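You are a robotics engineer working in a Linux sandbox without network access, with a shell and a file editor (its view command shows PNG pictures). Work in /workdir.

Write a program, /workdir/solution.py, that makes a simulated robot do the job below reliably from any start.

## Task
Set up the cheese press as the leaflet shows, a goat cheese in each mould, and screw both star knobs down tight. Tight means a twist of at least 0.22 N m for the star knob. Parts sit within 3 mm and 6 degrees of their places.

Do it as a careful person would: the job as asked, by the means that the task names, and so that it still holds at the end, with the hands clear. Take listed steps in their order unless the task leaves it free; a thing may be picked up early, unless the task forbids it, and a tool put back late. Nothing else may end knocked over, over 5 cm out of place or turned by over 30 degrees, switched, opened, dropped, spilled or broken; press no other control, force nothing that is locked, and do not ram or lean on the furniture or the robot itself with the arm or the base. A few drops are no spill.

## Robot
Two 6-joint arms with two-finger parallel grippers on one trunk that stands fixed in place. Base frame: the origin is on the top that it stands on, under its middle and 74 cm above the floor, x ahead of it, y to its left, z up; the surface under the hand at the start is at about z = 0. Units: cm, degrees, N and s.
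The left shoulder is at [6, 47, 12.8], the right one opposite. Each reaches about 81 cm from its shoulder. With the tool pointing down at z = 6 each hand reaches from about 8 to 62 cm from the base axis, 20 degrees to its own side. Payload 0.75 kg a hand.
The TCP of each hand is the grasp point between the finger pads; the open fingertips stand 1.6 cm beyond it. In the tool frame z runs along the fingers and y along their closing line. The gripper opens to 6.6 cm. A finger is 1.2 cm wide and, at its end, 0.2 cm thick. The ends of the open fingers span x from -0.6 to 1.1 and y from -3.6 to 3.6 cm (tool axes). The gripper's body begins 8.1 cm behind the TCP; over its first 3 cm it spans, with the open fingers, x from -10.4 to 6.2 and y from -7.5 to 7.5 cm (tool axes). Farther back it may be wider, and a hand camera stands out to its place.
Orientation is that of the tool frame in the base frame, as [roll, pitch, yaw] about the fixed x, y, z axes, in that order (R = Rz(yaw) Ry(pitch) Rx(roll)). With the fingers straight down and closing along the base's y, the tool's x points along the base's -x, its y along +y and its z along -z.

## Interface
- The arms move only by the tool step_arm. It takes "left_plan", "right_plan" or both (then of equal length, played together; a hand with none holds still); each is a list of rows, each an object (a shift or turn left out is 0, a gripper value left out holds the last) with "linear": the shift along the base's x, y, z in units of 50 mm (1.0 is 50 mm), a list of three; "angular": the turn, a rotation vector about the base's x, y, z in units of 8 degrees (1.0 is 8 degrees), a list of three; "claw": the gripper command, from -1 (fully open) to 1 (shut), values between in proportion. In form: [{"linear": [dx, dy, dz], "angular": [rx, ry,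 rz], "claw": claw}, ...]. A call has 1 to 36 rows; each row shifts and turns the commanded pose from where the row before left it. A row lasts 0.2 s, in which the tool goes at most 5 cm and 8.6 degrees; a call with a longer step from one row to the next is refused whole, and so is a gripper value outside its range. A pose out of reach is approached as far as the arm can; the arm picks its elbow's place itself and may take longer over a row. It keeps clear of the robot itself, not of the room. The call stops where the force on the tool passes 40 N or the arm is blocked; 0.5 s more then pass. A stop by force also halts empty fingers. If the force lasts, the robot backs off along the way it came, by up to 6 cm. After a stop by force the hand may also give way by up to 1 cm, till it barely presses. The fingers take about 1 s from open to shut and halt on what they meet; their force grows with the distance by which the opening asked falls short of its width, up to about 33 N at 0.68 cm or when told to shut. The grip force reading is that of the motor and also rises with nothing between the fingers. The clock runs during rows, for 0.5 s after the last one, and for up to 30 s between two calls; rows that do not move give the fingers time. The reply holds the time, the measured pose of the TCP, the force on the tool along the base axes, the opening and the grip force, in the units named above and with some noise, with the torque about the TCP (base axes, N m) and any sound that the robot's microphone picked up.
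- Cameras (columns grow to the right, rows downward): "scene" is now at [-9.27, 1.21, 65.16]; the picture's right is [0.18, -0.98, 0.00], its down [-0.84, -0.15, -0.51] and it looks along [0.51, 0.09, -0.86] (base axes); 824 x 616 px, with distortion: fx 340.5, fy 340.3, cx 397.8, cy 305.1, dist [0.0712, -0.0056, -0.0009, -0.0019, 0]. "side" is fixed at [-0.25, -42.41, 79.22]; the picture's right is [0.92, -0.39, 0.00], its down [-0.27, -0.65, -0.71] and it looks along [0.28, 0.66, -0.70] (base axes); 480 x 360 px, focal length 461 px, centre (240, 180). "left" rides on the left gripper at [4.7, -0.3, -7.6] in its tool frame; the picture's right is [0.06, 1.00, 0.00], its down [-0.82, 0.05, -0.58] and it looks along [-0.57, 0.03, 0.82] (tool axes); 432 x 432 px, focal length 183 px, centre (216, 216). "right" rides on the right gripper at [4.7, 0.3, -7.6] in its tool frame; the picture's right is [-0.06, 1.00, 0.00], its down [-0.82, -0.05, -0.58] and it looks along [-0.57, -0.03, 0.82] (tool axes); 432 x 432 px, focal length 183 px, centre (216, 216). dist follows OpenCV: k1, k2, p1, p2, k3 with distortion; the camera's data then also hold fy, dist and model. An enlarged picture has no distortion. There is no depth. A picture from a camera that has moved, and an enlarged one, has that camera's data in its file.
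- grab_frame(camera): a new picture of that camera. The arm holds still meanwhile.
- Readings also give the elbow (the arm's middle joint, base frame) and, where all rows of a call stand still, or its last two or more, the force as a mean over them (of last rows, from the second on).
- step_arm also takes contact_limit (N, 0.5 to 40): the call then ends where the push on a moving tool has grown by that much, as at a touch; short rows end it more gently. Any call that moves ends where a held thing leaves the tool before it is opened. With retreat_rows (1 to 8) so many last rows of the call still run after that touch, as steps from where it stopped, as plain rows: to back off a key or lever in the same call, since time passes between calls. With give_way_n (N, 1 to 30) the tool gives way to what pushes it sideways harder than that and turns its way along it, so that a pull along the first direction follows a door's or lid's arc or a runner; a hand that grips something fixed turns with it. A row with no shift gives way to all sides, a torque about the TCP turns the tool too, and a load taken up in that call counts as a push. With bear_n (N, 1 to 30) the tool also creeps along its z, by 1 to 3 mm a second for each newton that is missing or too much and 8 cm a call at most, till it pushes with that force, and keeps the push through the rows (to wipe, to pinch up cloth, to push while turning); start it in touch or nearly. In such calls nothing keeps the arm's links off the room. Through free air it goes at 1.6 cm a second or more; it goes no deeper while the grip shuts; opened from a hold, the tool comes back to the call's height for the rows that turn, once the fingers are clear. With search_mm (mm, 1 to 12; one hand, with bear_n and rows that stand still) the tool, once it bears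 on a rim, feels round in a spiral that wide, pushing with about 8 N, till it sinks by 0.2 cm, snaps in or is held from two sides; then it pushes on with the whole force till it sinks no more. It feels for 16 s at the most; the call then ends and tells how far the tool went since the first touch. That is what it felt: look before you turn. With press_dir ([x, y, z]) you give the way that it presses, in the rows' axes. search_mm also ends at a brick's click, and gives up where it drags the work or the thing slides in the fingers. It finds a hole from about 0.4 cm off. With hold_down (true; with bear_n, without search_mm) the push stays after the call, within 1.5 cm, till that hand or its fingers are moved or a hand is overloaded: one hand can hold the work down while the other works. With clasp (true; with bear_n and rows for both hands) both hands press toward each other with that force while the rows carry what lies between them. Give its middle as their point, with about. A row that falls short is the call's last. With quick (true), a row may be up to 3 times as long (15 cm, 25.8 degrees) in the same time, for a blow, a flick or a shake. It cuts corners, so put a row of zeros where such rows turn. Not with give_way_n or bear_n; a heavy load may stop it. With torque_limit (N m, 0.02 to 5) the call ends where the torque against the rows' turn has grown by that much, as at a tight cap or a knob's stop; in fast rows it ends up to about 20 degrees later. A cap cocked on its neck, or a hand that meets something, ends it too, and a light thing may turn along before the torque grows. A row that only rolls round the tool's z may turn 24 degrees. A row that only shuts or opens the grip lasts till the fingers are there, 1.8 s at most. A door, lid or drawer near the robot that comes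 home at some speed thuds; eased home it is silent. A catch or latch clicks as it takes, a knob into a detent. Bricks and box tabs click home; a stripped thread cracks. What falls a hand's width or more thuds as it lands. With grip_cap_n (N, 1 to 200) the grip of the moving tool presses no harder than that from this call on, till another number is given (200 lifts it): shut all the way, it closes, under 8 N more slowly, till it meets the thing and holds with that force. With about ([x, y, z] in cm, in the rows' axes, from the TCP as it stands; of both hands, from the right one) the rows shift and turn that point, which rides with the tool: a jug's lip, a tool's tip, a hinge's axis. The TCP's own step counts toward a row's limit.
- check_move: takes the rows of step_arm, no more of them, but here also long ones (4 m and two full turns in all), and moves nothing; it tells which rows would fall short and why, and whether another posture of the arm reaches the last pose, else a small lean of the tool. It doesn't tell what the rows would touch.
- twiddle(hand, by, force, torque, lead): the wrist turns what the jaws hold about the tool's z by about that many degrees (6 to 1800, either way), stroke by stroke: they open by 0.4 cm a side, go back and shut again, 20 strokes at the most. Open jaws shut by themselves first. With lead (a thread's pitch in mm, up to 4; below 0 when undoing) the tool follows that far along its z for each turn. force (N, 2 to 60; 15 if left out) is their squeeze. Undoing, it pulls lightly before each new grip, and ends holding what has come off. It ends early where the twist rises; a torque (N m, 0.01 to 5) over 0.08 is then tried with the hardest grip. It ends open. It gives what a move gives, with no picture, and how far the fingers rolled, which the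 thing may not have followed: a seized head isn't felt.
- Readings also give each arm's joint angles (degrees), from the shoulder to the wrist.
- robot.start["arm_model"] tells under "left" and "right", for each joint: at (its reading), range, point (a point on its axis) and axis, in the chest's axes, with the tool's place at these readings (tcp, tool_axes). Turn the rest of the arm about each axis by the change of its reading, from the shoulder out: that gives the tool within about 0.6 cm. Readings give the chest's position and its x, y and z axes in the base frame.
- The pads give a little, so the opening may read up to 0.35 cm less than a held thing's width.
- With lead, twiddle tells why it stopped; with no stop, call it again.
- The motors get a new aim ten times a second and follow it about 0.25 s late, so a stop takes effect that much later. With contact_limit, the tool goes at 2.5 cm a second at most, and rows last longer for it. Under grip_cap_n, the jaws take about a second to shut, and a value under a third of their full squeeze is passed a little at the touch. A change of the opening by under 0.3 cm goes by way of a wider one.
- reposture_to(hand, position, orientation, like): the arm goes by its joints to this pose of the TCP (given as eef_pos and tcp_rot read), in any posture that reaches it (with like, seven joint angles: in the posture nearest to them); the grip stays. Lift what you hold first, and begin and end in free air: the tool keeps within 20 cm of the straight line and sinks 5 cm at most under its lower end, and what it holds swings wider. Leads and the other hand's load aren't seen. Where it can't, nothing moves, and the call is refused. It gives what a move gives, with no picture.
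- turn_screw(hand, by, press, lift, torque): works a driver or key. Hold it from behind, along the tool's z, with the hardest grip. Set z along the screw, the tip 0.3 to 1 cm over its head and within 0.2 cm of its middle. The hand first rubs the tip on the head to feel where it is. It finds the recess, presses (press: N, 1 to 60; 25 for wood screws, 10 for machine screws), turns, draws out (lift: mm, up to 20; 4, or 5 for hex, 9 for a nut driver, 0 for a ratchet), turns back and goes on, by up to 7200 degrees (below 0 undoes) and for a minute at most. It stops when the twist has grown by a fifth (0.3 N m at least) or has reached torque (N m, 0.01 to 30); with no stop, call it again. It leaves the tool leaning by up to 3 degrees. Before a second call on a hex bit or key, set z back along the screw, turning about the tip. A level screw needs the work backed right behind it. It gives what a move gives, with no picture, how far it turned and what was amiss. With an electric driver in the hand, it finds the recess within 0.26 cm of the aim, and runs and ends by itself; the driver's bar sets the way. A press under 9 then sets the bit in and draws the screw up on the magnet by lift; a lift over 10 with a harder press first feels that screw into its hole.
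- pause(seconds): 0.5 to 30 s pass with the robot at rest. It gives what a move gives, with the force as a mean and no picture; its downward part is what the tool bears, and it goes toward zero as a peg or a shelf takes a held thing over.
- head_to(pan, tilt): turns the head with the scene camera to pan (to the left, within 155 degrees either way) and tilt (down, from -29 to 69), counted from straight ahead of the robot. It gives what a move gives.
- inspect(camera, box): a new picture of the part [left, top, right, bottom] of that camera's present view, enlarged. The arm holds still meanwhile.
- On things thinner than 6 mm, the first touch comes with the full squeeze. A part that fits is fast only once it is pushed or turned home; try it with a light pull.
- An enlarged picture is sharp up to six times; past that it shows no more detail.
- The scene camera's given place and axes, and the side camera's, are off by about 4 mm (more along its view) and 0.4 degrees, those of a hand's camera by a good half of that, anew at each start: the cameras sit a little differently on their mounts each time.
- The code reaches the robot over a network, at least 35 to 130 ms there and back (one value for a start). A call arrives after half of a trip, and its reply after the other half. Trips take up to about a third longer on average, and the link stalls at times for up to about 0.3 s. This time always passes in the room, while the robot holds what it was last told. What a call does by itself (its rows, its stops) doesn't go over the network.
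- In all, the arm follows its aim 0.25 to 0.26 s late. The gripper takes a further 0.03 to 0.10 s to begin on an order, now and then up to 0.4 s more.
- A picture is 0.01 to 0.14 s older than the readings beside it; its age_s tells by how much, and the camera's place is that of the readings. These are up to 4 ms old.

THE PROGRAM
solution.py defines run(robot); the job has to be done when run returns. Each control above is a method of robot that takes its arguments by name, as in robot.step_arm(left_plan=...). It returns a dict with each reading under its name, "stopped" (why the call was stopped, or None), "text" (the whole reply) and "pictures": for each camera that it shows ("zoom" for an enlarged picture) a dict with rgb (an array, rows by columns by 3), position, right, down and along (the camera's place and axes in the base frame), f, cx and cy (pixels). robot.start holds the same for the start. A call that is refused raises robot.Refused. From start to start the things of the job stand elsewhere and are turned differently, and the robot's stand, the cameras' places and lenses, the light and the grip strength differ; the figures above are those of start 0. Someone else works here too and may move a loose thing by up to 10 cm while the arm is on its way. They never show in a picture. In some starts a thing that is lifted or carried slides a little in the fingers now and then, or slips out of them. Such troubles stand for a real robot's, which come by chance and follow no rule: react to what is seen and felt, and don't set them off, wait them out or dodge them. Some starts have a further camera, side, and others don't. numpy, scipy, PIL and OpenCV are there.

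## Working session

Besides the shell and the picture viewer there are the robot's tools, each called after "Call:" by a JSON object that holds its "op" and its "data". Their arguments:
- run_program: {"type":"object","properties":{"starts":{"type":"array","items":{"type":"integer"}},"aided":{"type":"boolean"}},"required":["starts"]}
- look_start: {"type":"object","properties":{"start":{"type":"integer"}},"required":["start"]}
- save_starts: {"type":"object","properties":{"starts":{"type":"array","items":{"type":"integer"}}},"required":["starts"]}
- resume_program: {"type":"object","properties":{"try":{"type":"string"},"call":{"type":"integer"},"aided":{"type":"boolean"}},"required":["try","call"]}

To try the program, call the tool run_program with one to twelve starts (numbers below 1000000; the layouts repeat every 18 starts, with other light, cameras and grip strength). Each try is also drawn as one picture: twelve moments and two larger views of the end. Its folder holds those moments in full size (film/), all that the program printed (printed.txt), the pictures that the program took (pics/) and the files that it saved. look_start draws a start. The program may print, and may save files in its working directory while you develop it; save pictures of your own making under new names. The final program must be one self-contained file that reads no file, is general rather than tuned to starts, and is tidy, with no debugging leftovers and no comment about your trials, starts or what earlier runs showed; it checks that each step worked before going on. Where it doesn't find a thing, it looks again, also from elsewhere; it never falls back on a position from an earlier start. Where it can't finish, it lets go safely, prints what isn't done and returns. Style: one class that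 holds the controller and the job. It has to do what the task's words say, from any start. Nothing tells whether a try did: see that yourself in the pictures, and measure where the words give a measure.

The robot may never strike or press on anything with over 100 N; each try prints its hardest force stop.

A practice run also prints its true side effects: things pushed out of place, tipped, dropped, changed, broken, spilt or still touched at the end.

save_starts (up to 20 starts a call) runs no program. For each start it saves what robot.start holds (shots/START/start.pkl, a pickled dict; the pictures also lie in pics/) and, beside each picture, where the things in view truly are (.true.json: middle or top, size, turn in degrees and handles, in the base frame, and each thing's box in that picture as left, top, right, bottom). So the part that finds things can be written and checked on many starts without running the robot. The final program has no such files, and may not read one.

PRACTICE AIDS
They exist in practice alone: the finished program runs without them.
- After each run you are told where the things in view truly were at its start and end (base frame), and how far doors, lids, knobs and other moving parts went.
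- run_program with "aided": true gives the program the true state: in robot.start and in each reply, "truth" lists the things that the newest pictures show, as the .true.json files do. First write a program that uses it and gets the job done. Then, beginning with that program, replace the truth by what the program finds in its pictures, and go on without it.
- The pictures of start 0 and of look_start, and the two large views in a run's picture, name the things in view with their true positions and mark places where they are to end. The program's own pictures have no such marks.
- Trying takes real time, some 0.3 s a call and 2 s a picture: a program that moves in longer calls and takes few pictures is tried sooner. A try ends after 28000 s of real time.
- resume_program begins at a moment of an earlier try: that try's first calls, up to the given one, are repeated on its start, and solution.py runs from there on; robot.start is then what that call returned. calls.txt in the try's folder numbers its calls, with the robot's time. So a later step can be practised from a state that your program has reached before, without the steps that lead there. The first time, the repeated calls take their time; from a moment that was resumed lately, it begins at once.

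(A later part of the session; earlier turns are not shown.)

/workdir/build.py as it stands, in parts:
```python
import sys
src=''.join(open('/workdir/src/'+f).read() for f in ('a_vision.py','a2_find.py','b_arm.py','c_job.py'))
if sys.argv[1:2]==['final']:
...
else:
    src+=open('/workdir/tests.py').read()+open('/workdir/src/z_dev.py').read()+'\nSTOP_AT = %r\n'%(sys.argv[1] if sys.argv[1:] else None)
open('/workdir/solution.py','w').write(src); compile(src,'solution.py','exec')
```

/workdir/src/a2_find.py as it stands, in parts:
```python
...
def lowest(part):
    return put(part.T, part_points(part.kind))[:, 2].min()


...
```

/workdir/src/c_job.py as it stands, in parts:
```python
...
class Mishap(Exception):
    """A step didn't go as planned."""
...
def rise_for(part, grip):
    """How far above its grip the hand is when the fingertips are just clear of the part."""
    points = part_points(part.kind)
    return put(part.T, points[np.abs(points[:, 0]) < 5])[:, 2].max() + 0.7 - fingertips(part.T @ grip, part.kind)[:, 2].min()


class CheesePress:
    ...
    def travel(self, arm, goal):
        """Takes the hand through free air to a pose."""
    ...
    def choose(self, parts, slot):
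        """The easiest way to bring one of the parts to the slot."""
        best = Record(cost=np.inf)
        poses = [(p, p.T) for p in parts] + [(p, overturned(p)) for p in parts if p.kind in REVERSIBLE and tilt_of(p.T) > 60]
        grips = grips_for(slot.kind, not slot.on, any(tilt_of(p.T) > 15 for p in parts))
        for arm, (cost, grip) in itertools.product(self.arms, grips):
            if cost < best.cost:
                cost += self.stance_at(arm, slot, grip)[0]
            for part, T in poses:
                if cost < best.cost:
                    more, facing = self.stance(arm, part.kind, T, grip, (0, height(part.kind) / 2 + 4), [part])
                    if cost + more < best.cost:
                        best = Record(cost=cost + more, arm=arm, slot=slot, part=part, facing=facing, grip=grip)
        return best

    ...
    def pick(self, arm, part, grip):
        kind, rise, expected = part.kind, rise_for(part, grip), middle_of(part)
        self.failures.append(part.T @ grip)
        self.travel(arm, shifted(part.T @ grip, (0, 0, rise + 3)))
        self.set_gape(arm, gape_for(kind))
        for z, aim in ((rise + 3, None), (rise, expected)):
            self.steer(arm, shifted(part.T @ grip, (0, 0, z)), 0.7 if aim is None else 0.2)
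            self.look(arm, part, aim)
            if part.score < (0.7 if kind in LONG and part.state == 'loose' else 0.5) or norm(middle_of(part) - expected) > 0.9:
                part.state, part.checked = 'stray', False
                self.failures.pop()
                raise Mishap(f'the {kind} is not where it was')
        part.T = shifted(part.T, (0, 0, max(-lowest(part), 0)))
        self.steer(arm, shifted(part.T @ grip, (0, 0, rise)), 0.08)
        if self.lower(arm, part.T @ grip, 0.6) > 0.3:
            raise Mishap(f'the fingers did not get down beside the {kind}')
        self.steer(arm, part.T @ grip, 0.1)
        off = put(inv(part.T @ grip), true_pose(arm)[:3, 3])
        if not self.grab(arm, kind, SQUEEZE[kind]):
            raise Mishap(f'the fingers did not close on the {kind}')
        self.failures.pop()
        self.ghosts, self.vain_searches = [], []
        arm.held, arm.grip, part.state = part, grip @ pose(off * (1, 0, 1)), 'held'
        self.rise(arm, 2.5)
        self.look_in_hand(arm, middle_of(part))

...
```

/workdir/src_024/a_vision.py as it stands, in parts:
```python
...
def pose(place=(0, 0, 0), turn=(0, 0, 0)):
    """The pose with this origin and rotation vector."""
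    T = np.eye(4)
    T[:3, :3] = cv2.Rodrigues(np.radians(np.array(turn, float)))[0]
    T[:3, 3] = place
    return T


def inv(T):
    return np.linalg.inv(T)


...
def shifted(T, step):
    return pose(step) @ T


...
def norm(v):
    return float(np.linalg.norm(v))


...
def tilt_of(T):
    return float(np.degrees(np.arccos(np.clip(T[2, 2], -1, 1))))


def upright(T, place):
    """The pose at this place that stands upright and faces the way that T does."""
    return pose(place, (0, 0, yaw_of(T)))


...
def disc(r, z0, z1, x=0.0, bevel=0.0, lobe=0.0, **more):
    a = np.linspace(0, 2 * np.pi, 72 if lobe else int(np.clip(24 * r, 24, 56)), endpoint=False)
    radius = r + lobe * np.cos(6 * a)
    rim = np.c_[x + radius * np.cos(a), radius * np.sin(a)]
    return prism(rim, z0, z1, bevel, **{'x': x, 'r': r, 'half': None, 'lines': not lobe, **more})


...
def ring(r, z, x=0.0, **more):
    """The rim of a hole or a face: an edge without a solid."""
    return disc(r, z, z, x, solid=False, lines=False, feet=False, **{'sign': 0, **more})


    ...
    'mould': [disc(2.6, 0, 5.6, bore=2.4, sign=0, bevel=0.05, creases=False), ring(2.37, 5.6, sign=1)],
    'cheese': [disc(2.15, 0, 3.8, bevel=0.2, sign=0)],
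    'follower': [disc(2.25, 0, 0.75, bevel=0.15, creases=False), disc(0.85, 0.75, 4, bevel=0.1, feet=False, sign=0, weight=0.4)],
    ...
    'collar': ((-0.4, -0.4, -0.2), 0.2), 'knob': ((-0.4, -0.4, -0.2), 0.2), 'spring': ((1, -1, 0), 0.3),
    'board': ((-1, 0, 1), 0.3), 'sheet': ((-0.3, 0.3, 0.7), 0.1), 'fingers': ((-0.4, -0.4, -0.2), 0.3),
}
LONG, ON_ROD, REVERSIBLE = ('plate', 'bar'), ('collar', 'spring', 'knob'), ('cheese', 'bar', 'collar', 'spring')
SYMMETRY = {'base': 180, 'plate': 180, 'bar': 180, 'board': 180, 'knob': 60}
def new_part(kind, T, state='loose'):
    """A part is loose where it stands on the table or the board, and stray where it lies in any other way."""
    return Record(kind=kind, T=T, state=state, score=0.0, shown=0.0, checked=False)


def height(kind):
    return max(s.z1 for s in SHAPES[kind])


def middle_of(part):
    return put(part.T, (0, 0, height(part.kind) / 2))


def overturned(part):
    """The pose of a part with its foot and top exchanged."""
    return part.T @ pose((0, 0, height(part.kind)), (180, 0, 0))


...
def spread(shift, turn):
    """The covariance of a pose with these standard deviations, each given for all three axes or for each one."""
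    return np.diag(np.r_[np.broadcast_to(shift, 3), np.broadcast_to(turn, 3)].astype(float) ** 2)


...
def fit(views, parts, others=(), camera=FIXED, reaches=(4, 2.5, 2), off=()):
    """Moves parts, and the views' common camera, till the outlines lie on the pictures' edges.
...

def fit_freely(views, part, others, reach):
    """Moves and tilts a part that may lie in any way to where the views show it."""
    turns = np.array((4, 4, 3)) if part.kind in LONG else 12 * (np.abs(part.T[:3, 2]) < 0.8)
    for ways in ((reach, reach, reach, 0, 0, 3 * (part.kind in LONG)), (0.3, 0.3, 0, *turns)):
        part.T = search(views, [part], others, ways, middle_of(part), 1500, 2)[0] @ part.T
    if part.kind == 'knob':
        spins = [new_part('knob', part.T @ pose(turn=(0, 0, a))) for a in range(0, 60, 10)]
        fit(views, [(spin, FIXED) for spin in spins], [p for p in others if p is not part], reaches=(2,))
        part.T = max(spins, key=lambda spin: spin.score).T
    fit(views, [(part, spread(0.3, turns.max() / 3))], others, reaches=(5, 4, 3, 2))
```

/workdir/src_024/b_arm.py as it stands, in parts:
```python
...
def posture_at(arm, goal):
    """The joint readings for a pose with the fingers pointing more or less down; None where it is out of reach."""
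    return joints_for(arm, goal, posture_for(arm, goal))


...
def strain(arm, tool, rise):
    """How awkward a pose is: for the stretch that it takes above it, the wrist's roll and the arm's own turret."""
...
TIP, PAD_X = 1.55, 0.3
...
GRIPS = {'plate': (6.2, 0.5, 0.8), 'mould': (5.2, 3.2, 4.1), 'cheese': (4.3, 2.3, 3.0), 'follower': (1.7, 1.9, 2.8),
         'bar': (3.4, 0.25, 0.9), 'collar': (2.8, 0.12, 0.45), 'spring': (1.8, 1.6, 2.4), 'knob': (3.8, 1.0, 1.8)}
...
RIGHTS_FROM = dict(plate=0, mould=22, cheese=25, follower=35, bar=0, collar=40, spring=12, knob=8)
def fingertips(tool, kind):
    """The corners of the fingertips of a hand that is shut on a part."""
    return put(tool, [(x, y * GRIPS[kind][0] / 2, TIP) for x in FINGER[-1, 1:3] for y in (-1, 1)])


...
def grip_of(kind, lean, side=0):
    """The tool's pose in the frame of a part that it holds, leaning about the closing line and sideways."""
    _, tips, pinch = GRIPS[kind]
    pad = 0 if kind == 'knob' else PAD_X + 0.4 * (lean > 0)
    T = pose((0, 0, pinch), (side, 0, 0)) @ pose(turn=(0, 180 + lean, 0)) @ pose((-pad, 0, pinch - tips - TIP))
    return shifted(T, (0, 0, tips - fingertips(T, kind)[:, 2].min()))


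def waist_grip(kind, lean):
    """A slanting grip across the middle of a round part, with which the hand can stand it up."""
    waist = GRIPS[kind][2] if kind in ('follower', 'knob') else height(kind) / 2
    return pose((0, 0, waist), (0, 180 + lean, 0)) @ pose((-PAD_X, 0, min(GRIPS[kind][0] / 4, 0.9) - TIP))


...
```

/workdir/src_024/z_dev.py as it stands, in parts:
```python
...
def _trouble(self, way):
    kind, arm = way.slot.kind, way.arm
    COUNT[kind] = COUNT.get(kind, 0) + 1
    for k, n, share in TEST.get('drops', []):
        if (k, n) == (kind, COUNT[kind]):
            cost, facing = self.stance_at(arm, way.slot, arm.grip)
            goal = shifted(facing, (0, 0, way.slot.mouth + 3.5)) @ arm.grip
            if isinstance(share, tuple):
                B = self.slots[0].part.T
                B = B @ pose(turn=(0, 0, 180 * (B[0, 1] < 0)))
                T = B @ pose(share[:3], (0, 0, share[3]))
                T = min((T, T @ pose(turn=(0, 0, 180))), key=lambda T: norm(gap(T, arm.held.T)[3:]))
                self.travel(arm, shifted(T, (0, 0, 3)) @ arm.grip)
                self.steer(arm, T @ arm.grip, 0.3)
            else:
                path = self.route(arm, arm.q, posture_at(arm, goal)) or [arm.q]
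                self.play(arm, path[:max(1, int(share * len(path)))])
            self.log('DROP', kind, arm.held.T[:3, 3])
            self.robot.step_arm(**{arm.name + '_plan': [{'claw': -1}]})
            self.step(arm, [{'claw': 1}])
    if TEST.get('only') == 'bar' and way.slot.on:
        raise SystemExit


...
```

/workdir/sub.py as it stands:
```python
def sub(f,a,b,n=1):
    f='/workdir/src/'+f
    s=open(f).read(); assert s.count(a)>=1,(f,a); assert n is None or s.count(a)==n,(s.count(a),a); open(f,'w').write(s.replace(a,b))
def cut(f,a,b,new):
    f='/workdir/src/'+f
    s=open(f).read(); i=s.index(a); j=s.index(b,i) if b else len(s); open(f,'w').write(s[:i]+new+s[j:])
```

```bash
cd /workdir && (OMP_NUM_THREADS=1 timeout 560 python3 mock.py 4 3 6 > /tmp/m4.txt 2>&1 &) ; for f in runs/0{18,21,22,24}_start*/log.txt; do if grep -q "slipped" $f; then echo "$f: $(grep -E 'slipped|DROP' $f | awk '{printf "%s@%s ", ($3=="DROP"?"DROP":$5), $2}') | notdone $(grep -c 'Not done' $f)"; fi; done; sed -n 60,140p mock.py
```

```text
runs/018_start26/log.txt: spring@762 slipped@the  | notdone 2
runs/018_start29/log.txt: plate@65 slipped@the  | notdone 21
runs/018_start32/log.txt: mould@88 slipped@the  | notdone 4
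runs/021_start40/log.txt: spring@1022 slipped@the  | notdone 0
runs/021_start46/log.txt: cheese@278 slipped@the  | notdone 0
runs/021_start47/log.txt: plate@40 slipped@the  | notdone 21
runs/021_start49/log.txt: spring@571 slipped@the  | notdone 0
runs/022_start60/log.txt: DROP@60 bar@63 slipped@the  | notdone 0
runs/022_start61/log.txt: DROP@39 bar@41 slipped@the  | notdone 0
runs/022_start62/log.txt: DROP@44 bar@47 slipped@the  | notdone 0
runs/022_start63/log.txt: DROP@43 knob@46 slipped@the  | notdone 0
runs/022_start66/log.txt: DROP@44 knob@47 slipped@the  | notdone 4
runs/022_start68/log.txt: DROP@62 plate@66 slipped@the DROP@138 mould@143 slipped@the  | notdone 0
runs/022_start69/log.txt: DROP@44 plate@47 slipped@the DROP@170 mould@174 slipped@the  | notdone 0
runs/022_start70/log.txt: DROP@46 plate@49 slipped@the DROP@282 cheese@288 slipped@the  | notdone 0
runs/024_start78/log.txt: cheese@306 slipped@the  | notdone 15
runs/024_start80/log.txt: DROP@40 plate@44 slipped@the  | notdone 0
runs/024_start81/log.txt: DROP@47 plate@50 slipped@the  | notdone 19
runs/024_start82/log.txt: DROP@42 plate@45 slipped@the  | notdone 0
        _print('  mock: table',p.kind,p.T[:3,3].round(2),round(lowest(p),2),round(tilt_of(p.T),1))
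        if tilt_of(p.T)<45: p.T=upright(p.T,p.T[:3,3])
        p.T=shifted(p.T,(0,0,-lowest(p)))
    def seats(s,kind):
        sl=new_slots(); sl[0].part=s.base; sl[0].T=s.base.T
        for x in sl[1:]:
            x.part=new_part(x.kind,seat_of(x))
            if x.kind==kind: yield x.part.T[2,3],x.part.T
    def step_arm(s,left_plan=None,right_plan=None,torque_limit=None,grip_cap_n=None):
        a=s.arms['left' if left_plan else 'right']; rows=left_plan or right_plan; assert 1<=len(rows)<=36; s.clock+=.6; a.twist=0
        for r in rows:
            lin,ang=np.array(r.get('linear',[0,0,0]))*5,np.array(r.get('angular',[0,0,0]))*8; s.clock+=.2
            assert norm(lin)<=5 and (norm(ang)<=8.6 or (norm(ang)<=24 and abs(ang@a.cmd[:3,2])>.99*norm(ang))),r
            a.cmd=moved(a.cmd,np.r_[lin,ang]); qc=joints_for(a,a.cmd,a.qc,True)
            if qc is None: _print('  mock: out of reach'); continue
            a.qc=qc; half,sag=play_of(a,a.q); q5=a.q[5]; a.q=np.clip(a.q,qc+sag-half,qc+sag+half); T=true_pose(a)
            if a.held:
                p=a.held
                if p.kind=='knob' and p.turns is None:
                    K=T@inv(a.grip); seat=min(s.seats('knob'),key=lambda x:norm((x[1]-K)[:3,3]))[1][:3,3]; off=norm((K[:3,3]-seat)[:2]-(.12,.1)); floor=18.4 if off<.12 or p.T[2,3]<18.6 else 18.7
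                    if off<1 and K[2,3]<floor: a.q=joints_for(a,shifted(T,(0,0,floor-K[2,3])),a.q); T=true_pose(a)
                    if off<1 and torque_limit and K[2,3]<18.5: p.turns=0; p.T=upright(p.T,seat)
                if p.turns is None: p.T=T@inv(a.grip)
                else:
                    by=min(a.q[5]-q5 if a.axes[5]@a.tool[:3,2]>0 else q5-a.q[5],(6.2-p.turns)*360); p.turns+=by/360; p.T=pose((*p.T[:2,3],18.6-p.turns*.125),(0,0,yaw_of(p.T)-by))
                    if p.turns>6.199 and torque_limit: a.twist=.35; a.qc=a.q; a.cmd=chain(a,a.q)[0]; return s.reply('the torque grew by the amount asked')
                if p.turns is None and p.T[2,3]-a.z0>4 and str(s.picks) in TROUBLE:
                    TROUBLE.remove(str(s.picks)); a.held=None; a.opening=0
                    if p.kind not in LONG: p.T=pose(p.T[:3,3]+(0,-4,0),(0,0,rng.uniform(0,360)))@pose(turn=(0,{'follower':113,'collar':0,'knob':180 if 'flip' in TROUBLE else 0}.get(p.kind,90),0))
                    s.drop(p); a.qc=a.q; a.cmd=chain(a,a.q)[0]; return s.reply('the held thing left the tool')
            if 'claw' in r:
                want=(1-r['claw'])/2*6.6; s.clock+=1
                if a.held and want>a.opening:
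                    if a.held.turns is None: s.drop(a.held)
                    a.held=None
                if want<a.opening and not a.held:
                    near=[(norm(put(p.T,(0,0,GRIPS[p.kind][2]))-put(T,(PAD_X,0,.8))),p) for p in s.parts if p.kind in GRIPS and GRIPS[p.kind][0]>want]
                    dist,p=min(near,key=lambda x:x[0]) if near else (9,None)
                    if dist<2:
                        off=put(inv(T),put(p.T,(0,0,GRIPS[p.kind][2])))
                        if p.turns is None: p.T=shifted(p.T,-off[1]*T[:3,1]); s.picks+=1; _print('  mock: pick',s.picks,p.kind,off.round(2))
                        a.held,a.grip,a.z0=p,inv(p.T)@T,p.T[2,3]; a.opening=GRIPS[p.kind][0]-.1
                if not a.held: a.opening=want
        return s.reply()
    def render(s,T,f,c,w,h,arm):
        v,u=np.indices((h,w)); rays=np.stack([(u+.5-c[0])/f,(v+.5-c[1])/f,np.ones((h,w))],-1)@T[:3,:3].T; eye=T[:3,3]
        depth=np.where(rays[...,2]<0,-eye[2]/rays[...,2],999.); im=np.zeros((h,w,3))+colour('table'); view=Record(T=T,f=f,centre=np.array(c)-.5,free=np.ones((h,w),np.uint8))
        sheet=pose((51,13,0),(0,-62,0)); im[silhouette(view,[put(sheet,[(x,y,0) for x in(0,10,20,30) for y in np.linspace(-21,21,9)])])]=(215,220,235)
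        for p in s.parts:
            for k,sol in enumerate(SHAPES[p.kind]+[disc(2.5,0,.4)]*(p.kind=='mould')):
                if not sol.solid: continue
                if p.kind=='base' and k in(1,2): sol=disc(.385,2,16.2,sol.x)
                m=silhouette(view,[put(p.T,rims(sol))],2)
                if not m.any(): continue
                o=put(inv(p.T),eye); D=rays[m]@p.T[:3,:3]; t,N=cast(sol,o,D,{'mould':2.37,'collar':.45,'spring':.58}.get(p.kind,0)*(k==0))
                col=colour('grey' if p.kind=='base' and k else COL[p.kind])*(.72+.3*np.clip(N@p.T[:3,:3].T@(-.3,.2,.93),-.2,1))[:,None]
                P=o+np.minimum(t,999)[:,None]*D
                for r in SHAPES[p.kind]:
                    if not r.solid and p.kind in LONG: col[(np.hypot(P[:,0]-r.x,P[:,1])<r.r)&(N[:,2]>.5)]*=.75
                k=t<depth[m]; idx=tuple(i[k] for i in np.nonzero(m)); depth[idx]=t[k]; im[idx]=col[k]
        if arm:
            tool=true_pose(arm)
            for side in(-1,1):
                rim=[(x,side*(arm.opening/2+y),z) for x,z,th in((1.25,.35,.5),(.85,1.55,.2),(-.2,1.55,.2),(-.9,-3.1,1.5),(2.5,-3.1,1.5)) for y in(0,th)]
                hull=cv2.convexHull((project(view,put(tool,rim))*16).astype(np.int32)); m=np.zeros((h,w),np.uint8); cv2.fillConvexPoly(m,hull,255,cv2.LINE_AA,4)
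                al=m[...,None]/255*(depth>8.5)[...,None]; im=im*(1-al)+al*30
        return np.clip(cv2.GaussianBlur(im,(0,0),.6)+rng.normal(size=im.shape)*2,0,255).astype(np.uint8)
    def shot(s,camera,box):
        a=s.arms.get(camera); s.clock+=.1
        T0,T,f,c,w,h=(chain(a,a.q)[0]@a.mount0,true_pose(a)@a.mount,183.,(216,216),432,432) if a else (s.eye0,s.eye,340.,(398,305),824,616)
        box=box or (0,0,w,h); assert 0<=box[0]<box[2]<=w and 0<=box[1]<box[3]<=h,box
        k=w/(box[2]-box[0]); f*=k; c=((c[0]-box[0])*k,(c[1]-box[1])*k)
        return dict(rgb=s.render(T,f,c,w,h,a),position=T0[:3,3],right=T0[:3,0],down=T0[:3,1],along=T0[:3,2],f=f,cx=c[0],cy=c[1])
    def inspect(s,camera,box): return dict(pictures=dict(zoom=s.shot(camera,box)))
    def grab_frame(s,camera): return dict(pictures={camera:s.shot(camera,None)})
m=Mock(); t=time.time(); run(m); _print('done',m.clock,time.time()-t)
```

```bash
cd /workdir && sleep 200; cat /tmp/m4.txt | tail -60; grep -E "MISHAP|stray|Trace|Error|END|Not done" mock/4/log.txt | cut -c1-200
```

```text
{'base': 0, 'plate': 0, 'bar': 0, 'board': 0, 'mould': 0, 'cheese': 0, 'follower': 0, 'spring': 0, 'knob': 0, 'collar': 0}
  mock: pick 1 plate [ 0.28 -0.    1.38]
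  mock: set plate [-0.22 -0.05  0.37] 0.2
  mock: pick 2 mould [0.23 0.   0.94]
  mock: set mould [0.01 0.03 0.07] 0.2
  mock: pick 3 mould [ 0.23 -0.    0.82]
  mock: table mould [35.87 18.65  4.61] 2.01 90.0
  mock: pick 4 mould [ 1.34 -0.05  1.5 ]
  mock: table mould [32.31 -1.91  6.23] 0.07 158.1
done 461.99999999999494 105.5484688282013
 104  103 MISHAP the mould has slipped out of the fingers
 115  113    stray mould 1.0 [32.81 19.2   2.87] [ 0.91 -0.41  0.01]
 115  113    stray spring 0.42 [31.45 19.34  1.65] [-0.84 -0.36  0.42]
 119  121    stray mould 1.0 [33.01 19.28  2.56] [ 0.92 -0.4  -0.01]
 124  125 plan mould stray left cost 10.2 [30.44 20.41] yaw 156 [ 0.85  0.   -0.53] [31.  -0.5]
 156  153 MISHAP the mould does not sit in its place
 162  164 plan mould stray right cost 0.3 [31.   -0.51] yaw 44 [ 0.  0. -1.] 
 178  181 MISHAP the fingers did not close on the mould
 185  191 plan mould stray right cost 0.3 [31.02 -0.51] yaw 59 [ 0.  0. -1.] 
 201  209 MISHAP the fingers did not close on the mould
 208  219 plan mould stray right cost 0.3 [31.   -0.52] yaw 31 [ 0.  0. -1.] 
 224  236 MISHAP the fingers did not close on the mould
 231  247 plan mould stray right cost 0.3 [30.97 -0.52] yaw 74 [ 0.  0. -1.] 
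 246  263 MISHAP the fingers did not close on the mould
 253  273 plan mould stray right cost 0.3 [30.96 -0.5 ] yaw 17 [ 0.  0. -1.] 
 269  291 MISHAP the fingers did not close on the mould
 276  301 plan mould stray right cost 0.3 [30.91 -0.44] yaw 89 [ 0.  0. -1.] 
 291  317 MISHAP the fingers did not close on the mould
 298  328 plan mould stray right cost 0.4 [30.93 -0.49] yaw 2 [ 0.  0. -1.] 
 313  344 MISHAP the fingers did not close on the mould
 320  355 plan mould stray right cost 0.4 [30.89 -0.45] yaw 104 [ 0.  0. -1.] 
 335  371 MISHAP the fingers did not close on the mould
 342  381 plan mould stray right cost 0.4 [30.95 -0.49] yaw -11 [ 0.  0. -1.] 
 357  398 MISHAP the fingers did not close on the mould
 364  408 plan mould stray right cost 0.4 [30.89 -0.45] yaw 59 [ 0.17  0.   -0.98] 
 380  425 MISHAP the fingers did not close on the mould
 387  435 plan mould stray right cost 0.4 [30.91 -0.45] yaw 45 [ 0.17  0.   -0.98] 
 404  453 MISHAP the fingers did not close on the mould
Not done: a mould is not in its place.
Not done: a mould is not in its place.
Not done: a cheese is not in its place.
Not done: a cheese is not in its place.
Not done: a cheese is not in its place.
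Not done: a follower is not in its place.
Not done: a follower is not in its place.
Not done: a follower is not in its place.
Not done: a bar is not in its place.
Not done: a collar is not in its place.
Not done: a collar is not in its place.
Not done: a spring is not in its place.
Not done: a spring is not in its place.
Not done: a collar is not in its place.
Not done: a collar is not in its place.
Not done: a knob is not in its place.
Not done: a knob is not in its place.
Not done: a knob is not tight.
Not done: a knob is not tight.
END 408 461.99999999999494
```

```bash
cd /workdir && grep -E "stray mould|examine mould|plan mould stray" runs/0*_start*/log.txt | grep -vE "examine mould True" | cut -c1-170 | head -50; sed -n '/^GRIPS/,/^def new_arm/p' src/b_arm.py | head -90
```

```text
runs/022_start68/log.txt: 183  217 plan mould stray right cost 0.0 [22.48 -5.15] yaw 52 [ 0.  0. -1.] 
runs/022_start69/log.txt: 106  146 plan mould stray left cost 0.0 [19.39 12.63] yaw -64 [ 0.  0. -1.] 
runs/022_start69/log.txt: 137  186    stray mould 0.99 [19.17 12.51  5.63] [-0.02 -0.01  1.  ]
runs/022_start69/log.txt: 141  205    stray mould 0.98 [18.95 12.51  5.9 ] [ 0.   -0.01  1.  ]
runs/022_start69/log.txt: 146  213 plan mould stray left cost 0.0 [18.95 12.5 ] yaw -118 [ 0.  0. -1.] 
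runs/022_start69/log.txt: 219  273   examine mould False free 0.78 dz -0.03 tilt 0.2 seated 0.78 [-0.01  0.  ]
runs/024_start72/log.txt: 161  181    stray mould 0.6 [12.53 11.52  3.66] [-0.92 -0.09 -0.38]
runs/024_start72/log.txt: 165  201    stray mould 0.6 [20.   20.19  2.36] [-0.12  0.98 -0.18]
runs/024_start81/log.txt: 170  215    stray mould 0.78 [28.04 25.8   2.18] [0.06 0.99 0.13]
runs/024_start81/log.txt: 174  232    stray mould 0.93 [34.79 36.45  2.81] [ 0.07  0.04 -1.  ]
runs/024_start81/log.txt: 183  250    stray mould 0.79 [26.25 24.54  3.83] [-0.67 -0.2   0.72]
runs/024_start81/log.txt: 187  267    stray mould 0.85 [34.06 37.4   3.42] [-0.83  0.41  0.38]
runs/024_start81/log.txt: 196  285    stray mould 0.75 [27.39 25.81  3.46] [ 0.37 -0.84 -0.39]
runs/024_start81/log.txt: 200  306    stray mould 0.91 [34.78 36.49  2.79] [-0.    0.01 -1.  ]
runs/024_start81/log.txt: 209  326    stray mould 0.8 [27.55 25.85  2.7 ] [0.1  0.99 0.03]
runs/024_start81/log.txt: 213  346    stray mould 0.89 [34.46 36.34  3.06] [ 0.08  0.05 -1.  ]
runs/024_start81/log.txt: 222  365    stray mould 0.75 [28.32 25.24  3.09] [ 0.94  0.25 -0.25]
runs/024_start81/log.txt: 226  387    stray mould 0.79 [21.98 13.3   3.81] [-0.1  -0.7   0.71]
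runs/024_start81/log.txt: 235  412    stray mould 0.76 [27.58 25.86  3.5 ] [ 0.32 -0.87 -0.36]
runs/024_start81/log.txt: 239  433    stray mould 0.96 [34.73 36.48  2.77] [-0.01  0.   -1.  ]
runs/024_start81/log.txt: 248  451    stray mould 0.77 [27.52 25.53  3.45] [ 0.08 -0.89 -0.45]
runs/024_start81/log.txt: 252  471    stray mould 0.87 [34.72 36.45  2.83] [-0.  0. -1.]
runs/024_start81/log.txt: 261  489    stray mould 0.79 [27.52 25.68  3.19] [ 0.11 -0.9  -0.42]
runs/024_start81/log.txt: 265  510    stray mould 0.96 [34.78 37.63  3.31] [-0.65  0.68  0.35]
runs/024_start81/log.txt: 274  529    stray mould 0.71 [27.35 25.47  3.64] [0.96 0.11 0.27]
runs/024_start81/log.txt: 278  548    stray mould 0.93 [34.74 37.61  3.42] [-0.65  0.67  0.36]
runs/024_start81/log.txt: 287  566    stray mould 0.75 [28.03 25.46  2.87] [-0.96 -0.26  0.13]
runs/024_start81/log.txt: 291  590    stray mould 0.92 [34.64 36.41  2.8 ] [ 0.02  0.02 -1.  ]
runs/024_start81/log.txt: 300  609    stray mould 0.86 [27.4  25.5   3.26] [ 0.07 -0.92 -0.38]
runs/024_start81/log.txt: 304  633    stray mould 0.98 [34.69 36.48  2.93] [ 0.07  0.04 -1.  ]
runs/024_start81/log.txt: 313  653    stray mould 0.78 [27.03 25.72  3.34] [ 0.16 -0.89 -0.43]
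runs/024_start81/log.txt: 317  673    stray mould 0.88 [34.73 36.5   2.66] [-0.    0.01 -1.  ]
runs/024_start81/log.txt: 326  691    stray mould 0.73 [27.95 25.42  3.02] [-0.96 -0.26  0.13]
runs/024_start81/log.txt: 330  710    stray mould 0.92 [34.74 37.58  3.33] [-0.66  0.67  0.35]
GRIPS = {'plate': (6.2, 0.5, 0.8), 'mould': (5.2, 3.2, 4.1), 'cheese': (4.3, 2.3, 3.0), 'follower': (1.7, 1.9, 2.8),
         'bar': (3.4, 0.25, 0.9), 'collar': (2.8, 0.12, 0.45), 'spring': (1.8, 1.6, 2.4), 'knob': (3.8, 1.0, 1.8)}
SQUEEZE = dict(plate=25, mould=14, cheese=5, follower=20, bar=33, collar=20, spring=14, knob=33)
# The height of a long part's upper face at its middle.
FACES = dict(plate=0.42, bar=1.6)
# The tilt from which a part safely falls upright.
RIGHTS_FROM = dict(plate=0, mould=22, cheese=25, follower=35, bar=0, collar=40, spring=12, knob=8)


def fingertips(tool, kind):
    """The corners of the fingertips of a hand that is shut on a part."""
    return put(tool, [(x, y * GRIPS[kind][0] / 2, TIP) for x in FINGER[-1, 1:3] for y in (-1, 1)])


def gape_for(kind):
    return min(GRIPS[kind][0] + (0.9 if kind == 'bar' else 1.4), OPEN)


def grip_of(kind, lean, side=0):
    """The tool's pose in the frame of a part that it holds, leaning about the closing line and sideways."""
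    _, tips, pinch = GRIPS[kind]
    pad = 0 if kind == 'knob' else PAD_X + 0.4 * (lean > 0)
    T = pose((0, 0, pinch), (side, 0, 0)) @ pose(turn=(0, 180 + lean, 0)) @ pose((-pad, 0, pinch - tips - TIP))
    return shifted(T, (0, 0, tips - fingertips(T, kind)[:, 2].min()))


def waist_grip(kind, lean):
    """A slanting grip across the middle of a round part, with which the hand can stand it up."""
    waist = GRIPS[kind][2] if kind in ('follower', 'knob') else height(kind) / 2
    return pose((0, 0, waist), (0, 180 + lean, 0)) @ pose((-PAD_X, 0, min(GRIPS[kind][0] / 4, 0.9) - TIP))


def grips_for(kind, on_table, lying):
    """The grips that suit a part, each with a cost."""
    leans = {'knob': (0, -10, -20) if on_table else (0,), 'bar': (0, -8, -16, -24, -32)}.get(kind, (0, -10, -20, -30, 15, 22))
    sides = (0, -5, 5, -9, 9) if kind == 'bar' else (0,)
    grips = [((lean / 15) ** 2 + (side / 10) ** 2, grip_of(kind, lean, side)) for lean in leans for side in sides]
    if lying and on_table and kind not in LONG:
        grips += [(2, waist_grip(kind, way * lean)) for way in (-1, 1) for lean in (42, 50, 58, 66, 78)]
    return grips


def tipped(kind, grip):
    """The pose in which a part is set on the table: on its edge, where the hand would else lean too far."""
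    lean = np.degrees(np.arctan2(-grip[0, 2], -grip[2, 2]))
    over = np.clip(lean - np.clip(lean, -32, 32), -RIGHTS_FROM[kind], RIGHTS_FROM[kind])
    part = new_part(kind, pose(turn=(0, -over, 0)))
    return shifted(part.T, (0, 0, -lowest(part)))


def askew(grip):
    """Whether a held part lies off the axis that the wrist rolls about."""
    return norm(grip[:2, 3]) > 0.3 or tilt_of(grip) < 174
```

```bash
cd /workdir && cat > e61.py <<'E'
from sub import *
f='a_vision.py'
sub(f,"""    'cheese': [disc(2.15""","""    'mouth': [ring(2.37, 5.6, sign=1)],
    'cheese': [disc(2.15""")
sub(f,"""    'board': ((-1, 0, 1), 0.3), 'sheet': ((-0.3, 0.3, 0.7), 0.1), 'fingers': ((-0.4, -0.4, -0.2), 0.3),
""","""    'board': ((-1, 0, 1), 0.3), 'sheet': ((-0.3, 0.3, 0.7), 0.1), 'fingers': ((-0.4, -0.4, -0.2), 0.3),
    'mouth': ((-0.3, -0.4, -0.3), 0.2),
""")
sub(f,"""def fit_freely(views""",'''def find_mouth(views, mould, others):
    """Turns a mould end for end where the views say so: its open end shows the inner edge of a rim."""
    sight = views[0].T[:3, 3] - middle_of(mould)
    ends = [mould.T, overturned(mould)][::1 if sight @ mould.T[:3, 2] > 0 else -1]
    mouth = new_part('mouth', ends[0])
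    fit(views, [(mouth, spread(0.03, 0))], [p for p in others if p is not mould], reaches=(2,))
    if mouth.shown > 25 and sight @ ends[0][:3, 2] > 2.8 + 0.2 * norm(sight):
        mould.T = ends[mouth.score < 0.4]


def fit_freely(views''')
sub(f,"""    fit(views, [(part, spread(0.3, turns.max() / 3))], others, reaches=(5, 4, 3, 2))
""","""    fit(views, [(part, spread(0.3, turns.max() / 3))], others, reaches=(5, 4, 3, 2))
    if part.kind == 'mould':
        find_mouth(views, part, others)
""")
f='b_arm.py'
cut(f,"def waist_grip","def askew",'''def waist_grip(kind, lean):
    """A slanting grip across the middle of a round part, with which the hand can tilt it."""
    waist = GRIPS[kind][2] if kind in ('follower', 'knob') else height(kind) / 2
    depth = min(GRIPS[kind][0] / 4, 0.9 if abs(lean) < 90 else height(kind) - waist)
    T = pose((0, 0, waist), (0, 180 + lean, 0)) @ pose((-PAD_X, 0, depth - TIP))
    return shifted(T, (0, 0, min(height(kind) - 0.1 - fingertips(T, kind)[:, 2].max(), 0) * (abs(lean) > 90)))


def grips_for(kind, on_table, tilt):
    """The grips that suit a part which is tilted that far, each with a cost."""
    leans = {'knob': (0, -10, -20) if on_table else (0,), 'bar': (0, -8, -16, -24, -32)}.get(kind, (0, -10, -20, -30, 15, 22))
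    sides = (0, -5, 5, -9, 9) if kind == 'bar' else (0,)
    grips = [((lean / 15) ** 2 + (side / 10) ** 2, grip_of(kind, lean, side)) for lean in leans for side in sides]
    if tilt > 15 and on_table and kind not in LONG:
        leans = (132, 138, 144) if tilt > 140 and kind not in REVERSIBLE else (42, 50, 58, 66, 78)
        grips += [(2, waist_grip(kind, way * lean)) for way in (-1, 1) for lean in leans]
    return grips


def tipped(kind, grip):
    """The pose in which a part is set on the table: on its edge, where the hand would else lean too far.

    A part that was taken upside down is first laid on its side.
    """
    lean = np.degrees(np.arctan2(-grip[0, 2], -grip[2, 2]))
    most = RIGHTS_FROM[kind] if abs(lean) < 110 else 98
    part = new_part(kind, pose(turn=(0, -np.clip(lean - np.clip(lean, -32, 32), -most, most), 0)))
    return shifted(part.T, (0, 0, -lowest(part)))


''')
f='c_job.py'
sub(f,"any(tilt_of(p.T) > 15 for p in parts))","max(tilt_of(p.T) for p in parts))")
sub(f,"""        kind, rise, expected = part.kind, rise_for(part, grip), middle_of(part)
""","""        kind, rise, expected, axis = part.kind, rise_for(part, grip), middle_of(part), part.T[:3, 2]
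""")
sub(f,"""                raise Mishap(f'the {kind} is not where it was')
        part.T = shifted(part.T, (0, 0, max(-lowest(part), 0)))
""","""                raise Mishap(f'the {kind} is not where it was')
            if part.T[:3, 2] @ axis < 0:
                raise Mishap(f'the {kind} lies the other way round')
        part.T, part.state, part.checked = shifted(part.T, (0, 0, max(-lowest(part), 0))), 'stray', False
""")
E
python3 e61.py && python3 build.py && sed -i 's/put(p.T,(0,0,GRIPS\[p.kind\]\[2\]))-put(T,(PAD_X,0,.8))),p)/put(p.T,(0,0,GRIPS[p.kind][2] if tilt_of(p.T)<15 else height(p.kind)*.6))-put(T,(PAD_X,0,.8))),p)/' mock.py && python3 - <<'E'
s=open('/workdir/mock.py').read()
s=s.replace("{'follower':113,'collar':0,'knob':180 if 'flip' in TROUBLE else 0}.get(p.kind,90)","180 if 'flip' in TROUBLE else {'follower':113,'collar':0,'knob':0}.get(p.kind,90)")
s=s.replace("        if tilt_of(p.T)<45: p.T=upright(p.T,p.T[:3,3])\n","        if tilt_of(p.T)<45: p.T=upright(p.T,p.T[:3,3])\n        elif 75<tilt_of(p.T)<105: p.T=pose(p.T[:3,3],(0,0,np.degrees(np.arctan2(p.T[1,2],p.T[0,2]))))@pose(turn=(0,90,0))\n")
open('/workdir/mock.py','w').write(s)
E
export OMP_NUM_THREADS=1; (timeout 560 python3 mock.py 4 3 6 > /tmp/m4.txt 2>&1 & timeout 560 python3 mock.py 2 2 flip > /tmp/m2.txt 2>&1; wait); for m in 4 2; do cat /tmp/m$m.txt | head -24; grep -E "MISHAP|stray|Trace|Error|END" mock/$m/log.txt | cut -c1-200 | head -30; done
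```

```text
{'base': 0, 'plate': 0, 'bar': 0, 'board': 0, 'mould': 0, 'cheese': 0, 'follower': 0, 'spring': 0, 'knob': 0, 'collar': 0}
  mock: pick 1 plate [ 0.28 -0.    1.38]
  mock: set plate [-0.22 -0.05  0.37] 0.2
  mock: pick 2 mould [0.23 0.   0.94]
  mock: set mould [0.01 0.03 0.07] 0.2
  mock: pick 3 mould [ 0.23 -0.    0.82]
  mock: table mould [35.87 18.65  4.61] 2.01 90.0
  mock: pick 4 mould [ 1.34 -0.05  1.5 ]
  mock: table mould [32.31 -1.91  6.23] 0.07 158.1
  mock: pick 5 mould [-0.7   0.04  1.34]
  mock: table mould [  5.39 -13.57   3.63] 0.28 98.0
done 426.7999999999908 265.04470467567444
 104  103 MISHAP the mould has slipped out of the fingers
 115  113    stray mould 1.0 [32.81 19.2   2.87] [ 0.91 -0.41  0.01]
 115  113    stray spring 0.42 [31.45 19.34  1.65] [-0.84 -0.36  0.42]
 119  121    stray mould 1.0 [33.01 19.28  2.56] [ 0.92 -0.4  -0.01]
 124  125 plan mould stray left cost 10.2 [30.44 20.41] yaw 156 [ 0.85  0.   -0.53] [31.  -0.5]
 156  153 MISHAP the mould does not sit in its place
 162  164 plan mould stray right cost 10.7 [32.04 -2.3 ] yaw -28 [0.74 0.   0.67] [  5.5 -14. ]
 197  198 MISHAP the mould is not where it was expected
 207  208    stray mould 0.26 [15.48 15.04  5.  ] [ 0.07 -1.   -0.03]
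 211  217    stray mould 0.23 [ 22.15 -31.42   2.4 ] [-1.   -0.06 -0.  ]
 214  222    stray mould 0.17 [18.43 18.52  3.29] [0.89 0.38 0.27]
 220  228    stray mould 1.0 [  3.87 -11.51   2.41] [ 0.5  -0.87 -0.  ]
 225  238 plan mould stray right cost 10.7 [ 2.68 -9.09] yaw 120 [-0.85  0.   -0.53] [31.  -0.5]
 228  242 MISHAP the mould lies the other way round
 234  253 plan mould stray left cost 12.5 [  5.46 -13.91] yaw -150 [-0.85  0.   -0.53] [ 4.  14.5]
 238  264 MISHAP the mould lies the other way round
 245  278 plan mould stray right cost 10.9 [ 2.63 -9.3 ] yaw 27 [-0.85  0.   -0.53] [31.  -0.5]
 248  285 MISHAP the mould lies the other way round
 254  295 plan mould stray left cost 13.7 [  5.4  -13.89] yaw -150 [-0.91  0.   -0.41] [ 4.  14.5]
 261  308 MISHAP the mould lies the other way round
 268  321 plan mould stray right cost 10.9 [ 2.65 -9.34] yaw -59 [-0.77  0.   -0.64] [31.  -9.5]
 271  329 MISHAP the mould lies the other way round
 277  339 plan mould stray left cost 15.7 [  5.41 -13.82] yaw -150 [-0.85  0.   -0.53] [ 4.  14.5]
 281  350 MISHAP the mould lies the other way round
 288  364 plan mould stray right cost 11.5 [ 2.6  -9.39] yaw 28 [-0.77  0.   -0.64] [  8.5 -21.5]
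 291  372 MISHAP the mould lies the other way round
 297  381 plan mould stray left cost 16.7 [  5.38 -13.79] yaw -151 [-0.91  0.   -0.41] [ 4.  14.5]
 304  394 MISHAP the mould lies the other way round
 311  408 plan mould stray right cost 11.8 [ 2.62 -9.35] yaw -59 [-0.91  0.   -0.41] [  8.5 -21.5]
 317  417 MISHAP the mould lies the other way round
{'base': 0, 'plate': 0, 'bar': 0, 'board': 0, 'mould': 0, 'cheese': 0, 'follower': 0, 'spring': 0, 'knob': 0, 'collar': 0}
  mock: pick 1 plate [ 0.28 -0.01  1.46]
  mock: set plate [-0.12 -0.04  0.06] 0.2
  mock: pick 2 mould [ 0.27 -0.    0.94]
  mock: table mould [28.37 16.5   4.05] -1.55 180.0
  mock: pick 3 mould [-0.64  0.01  1.47]
  mock: table mould [  7.34 -13.76   3.37] 0.01 98.4
  mock: pick 4 mould [ 1.25 -0.    1.6 ]
  mock: table mould [32.58  1.67  6.18] 0.01 157.9
  mock: pick 5 mould [ 1.18 -0.02  1.34]
  mock: table mould [  7.06 -13.76   3.51] 0.14 98.3
  mock: pick 6 mould [1.21 0.01 1.68]
  mock: table mould [32.57  1.67  6.17] 0.0 158.0
  mock: pick 7 mould [ 1.17 -0.04  1.35]
  mock: table mould [  7.07 -13.82   3.53] 0.18 98.1
  mock: pick 8 mould [1.21 0.01 1.7 ]
  mock: table mould [32.6   1.67  6.18] 0.02 158.0
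done 524.1999999999928 318.15639543533325
  71   71 MISHAP the mould has slipped out of the fingers
  82   81    stray mould 0.85 [27.88 16.09  2.64] [-0.02 -0.01 -1.  ]
  86   89    stray mould 0.95 [27.84 16.04  2.75] [ 0.  0. -1.]
  91   93 plan mould stray left cost 13.1 [27.85 16.04] yaw -162 [0.67 0.   0.74] [  7. -14.]
 125  126 MISHAP the mould is not where it was expected
 135  138    stray mould 0.27 [15.27 18.6   5.64] [ 0.21 -0.96 -0.16]
 139  146    stray mould 0.07 [ 21.12 -10.47   3.31] [-0.9  -0.01 -0.43]
 143  160    stray mould 0.18 [19.24 -4.79  9.01] [ 0.1  -0.9   0.43]
 146  164    stray mould 0.38 [  7.   -18.22   2.67] [-0.08 -0.96 -0.25]
 152  171    stray mould 1.0 [  6.84 -16.99   2.92] [-0. -1.  0.]
 157  180 plan mould stray right cost 10.7 [  7.18 -14.09] yaw 177 [-0.85  0.   -0.53] [31.  -0.5]
 160  185 MISHAP the mould lies the other way round
 166  196 plan mould stray right cost 10.2 [  7.2  -19.59] yaw -90 [ 0.85  0.   -0.53] [31.  -0.5]
 199  229 MISHAP the mould does not sit in its place
 205  238 plan mould stray right cost 10.0 [32.06  1.33] yaw -120 [-0.74  0.    0.67] [  7. -14.]
 239  270 MISHAP the mould is not where it was expected
 249  280    stray mould 0.27 [15.24 18.6   5.63] [ 0.22 -0.96 -0.16]
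 253  288    stray mould 0.04 [20.38 -8.38  5.54] [-0.11  0.98 -0.15]
 257  302    stray mould 0.16 [20.24 -6.18  5.87] [-0.44  0.85 -0.29]
 260  306    stray mould 0.21 [16.71 21.06  2.56] [0.94 0.08 0.34]
 266  313    stray mould 1.0 [  5.82 -16.91   2.91] [-0.26 -0.97  0.  ]
 271  322 plan mould stray right cost 10.7 [  6.78 -14.11] yaw 162 [-0.85  0.   -0.53] [31.  -0.5]
 274  327 MISHAP the mould lies the other way round
 280  339 plan mould stray right cost 10.2 [  5.36 -19.41] yaw -105 [ 0.85  0.   -0.53] [31.  -0.5]
 313  372 MISHAP the mould does not sit in its place
 319  381 plan mould stray right cost 10.0 [32.03  1.33] yaw -120 [-0.74  0.    0.67] [  7. -14.]
 353  412 MISHAP the mould is not where it was expected
 363  422    stray mould 0.29 [15.18 18.58  5.69] [-0.22  0.96  0.15]
 367  431    stray mould 0.05 [21.06 -8.14  3.52] [-0.08  0.98 -0.17]
 371  445    stray mould 0.19 [17.29 -5.07  9.08] [ 0.25 -0.87  0.43]
```

```bash
cd /workdir && cat > e62.py <<'E'
from sub import *
sub('a_vision.py',"    'mouth': [ring(2.37, 5.6, sign=1)],","    'mouth': [ring(2.37, 5.6)],")
sub('a_vision.py',"""        mould.T = ends[mouth.score < 0.4]
""","""        mould.T = ends[mouth.score < 0.4]
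""")
sub('z_dev.py',"""            if isinstance(share, tuple):
""","""            if isinstance(share, tuple) and len(share) == 5:
                Ts = [pose(share[:3], (0, 0, a)) @ inv(pose(turn=(0, 0, 0))) @ pose(turn=(0, s * share[4], 0)) for a in range(0, 360, 15) for s in (-1, 1)]
                Ts = [(strain(arm, T @ arm.grip, 0), T) for T in Ts if posture_at(arm, T @ arm.grip) is not None]
                self.travel(arm, min(Ts, key=lambda x: x[0])[1] @ arm.grip)
            elif isinstance(share, tuple):
""")
E
python3 e62.py && cat > tests.py <<'E'
TESTS={83:dict(drops=[('mould',1,(0,6.5,6,0))],limit=400),
84:dict(drops=[('mould',1,(-5,-6.5,6,0))],limit=400),
85:dict(drops=[('mould',1,(17,2,7,0))],limit=400),
86:dict(drops=[('mould',2,(5,2.5,9,0))],limit=400),
87:dict(drops=[('mould',2,0.6)],limit=400),
88:dict(drops=[('mould',1,(33,2,12,0,70))],limit=400),
89:dict(only='knob',drops=[('knob',1,(33,22,13,0,100))],limit=400,stop='tighten'),
90:dict(only='knob',drops=[('knob',1,0.6),('knob',3,0.8)],limit=400,stop='tighten'),
91:dict(only='knob',drops=[('knob',1,(12,22,13,0,105))],limit=400,stop='tighten'),
92:dict(only='spring',drops=[('spring',1,0.5),('spring',3,0.85)],limit=400,stop='tighten'),
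93:dict(only='collar',drops=[('collar',1,0.5),('collar',3,0.85),('collar',5,0.7)],limit=400,stop='tighten'),
94:dict(drops=[('cheese',1,0.7)],limit=450),
}
E
python3 build.py; sed -n '/^def strain/,/^def hand_points/p;/^def posture_at/,/^$/p' src/b_arm.py | head -60
```

```text
def posture_at(arm, goal):
    """The joint readings for a pose with the fingers pointing more or less down; None where it is out of reach."""
    return joints_for(arm, goal, posture_for(arm, goal))

def strain(arm, tool, rise):
    """How awkward a pose is: for the stretch that it takes above it, the wrist's roll and the arm's own turret."""
    wrist = put(tool, arm.wrist) - arm.shoulder
    stretch, roll = norm(wrist + (0, 0, rise)), abs(posture_for(arm, tool)[5])
    tip = norm((tool[:3, 3] - arm.shoulder)[:2])
    room = min(tip - 12.4, 0.63 * tip + 0.37 * norm(wrist[:2]) - 13.7) - 0.07 * min(roll, 60)
    return (max(stretch - 52, 0) / 4) ** 2 + 99 * (stretch > 60) + (roll / 110) ** 4 + 3 * max(1.5 - room, 0) ** 2


def play_of(arm, q):
    """By how much each joint trails its command through friction, and how far the arm's weight takes it beyond."""
    lever = norm((chain(arm, q)[0][:3, 3] - arm.shoulder)[:2])
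    return np.array([0.12, 0.017 * lever, 0.4, 0.09, 0.15, 0.07]), loads(arm, q) * (0, 0.5, 0.43, 1.25, 1.15, 0)


def forearm(arm, q):
    """Points along the underside of the forearm."""
    points = chain(arm, q)[2]
    return (np.linspace(points[4], points[2], 12)[:8, None] + [(-2, 0, -3), (2, 0, -3), (0, -2, -3), (0, 2, -3)]).reshape(-1, 3)


# ---------------------------------------------------------------- the hand and the room that it needs

TIP, PAD_X = 1.55, 0.3
# Cross-sections of a finger in the tool frame: z, least and greatest x, thickness.
FINGER = np.array([(-7.4, -2.3, 2.9, 2.6), (-5.5, -2.3, 2.9, 2.6), (-3.4, -1.2, 2.7, 1.9), (-1.0, -0.7, 1.7, 1.1),
                   (TIP, -0.25, 0.9, 0.22)])


def slab(x0, x1, y, front, back):
    """Points on the front and back of a box in the tool frame."""
    return [(u, v, z) for z, pitch in ((front, 1), (back, 2.5)) for u in np.linspace(x0, x1, int((x1 - x0) / pitch) + 2)
            for v in np.linspace(-y, y, int(2 * y / pitch) + 2)]


BODY = np.array(slab(-3.3, 3.3, 3.9, -7.4, -11) + slab(-2.45, 2.45, 7.4, -7.4, -11) + slab(3.4, 6.3, 0.99, -6.6, -9)
                + slab(-11.2, -3.3, 2.45, -9.3, -15) + slab(-2.9, 2.9, 2.9, -15, -20))


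def finger_points(opening, side, z):
    x0, x1, thick = (np.interp(z, FINGER[:, 0], column) for column in FINGER[:, 1:].T)
    return np.vstack([np.c_[x, side * (opening / 2 + y), z] for x in (x0, (x0 + x1) / 2, x1) for y in (0 * thick, thick)])


def hand_points(opening):
```

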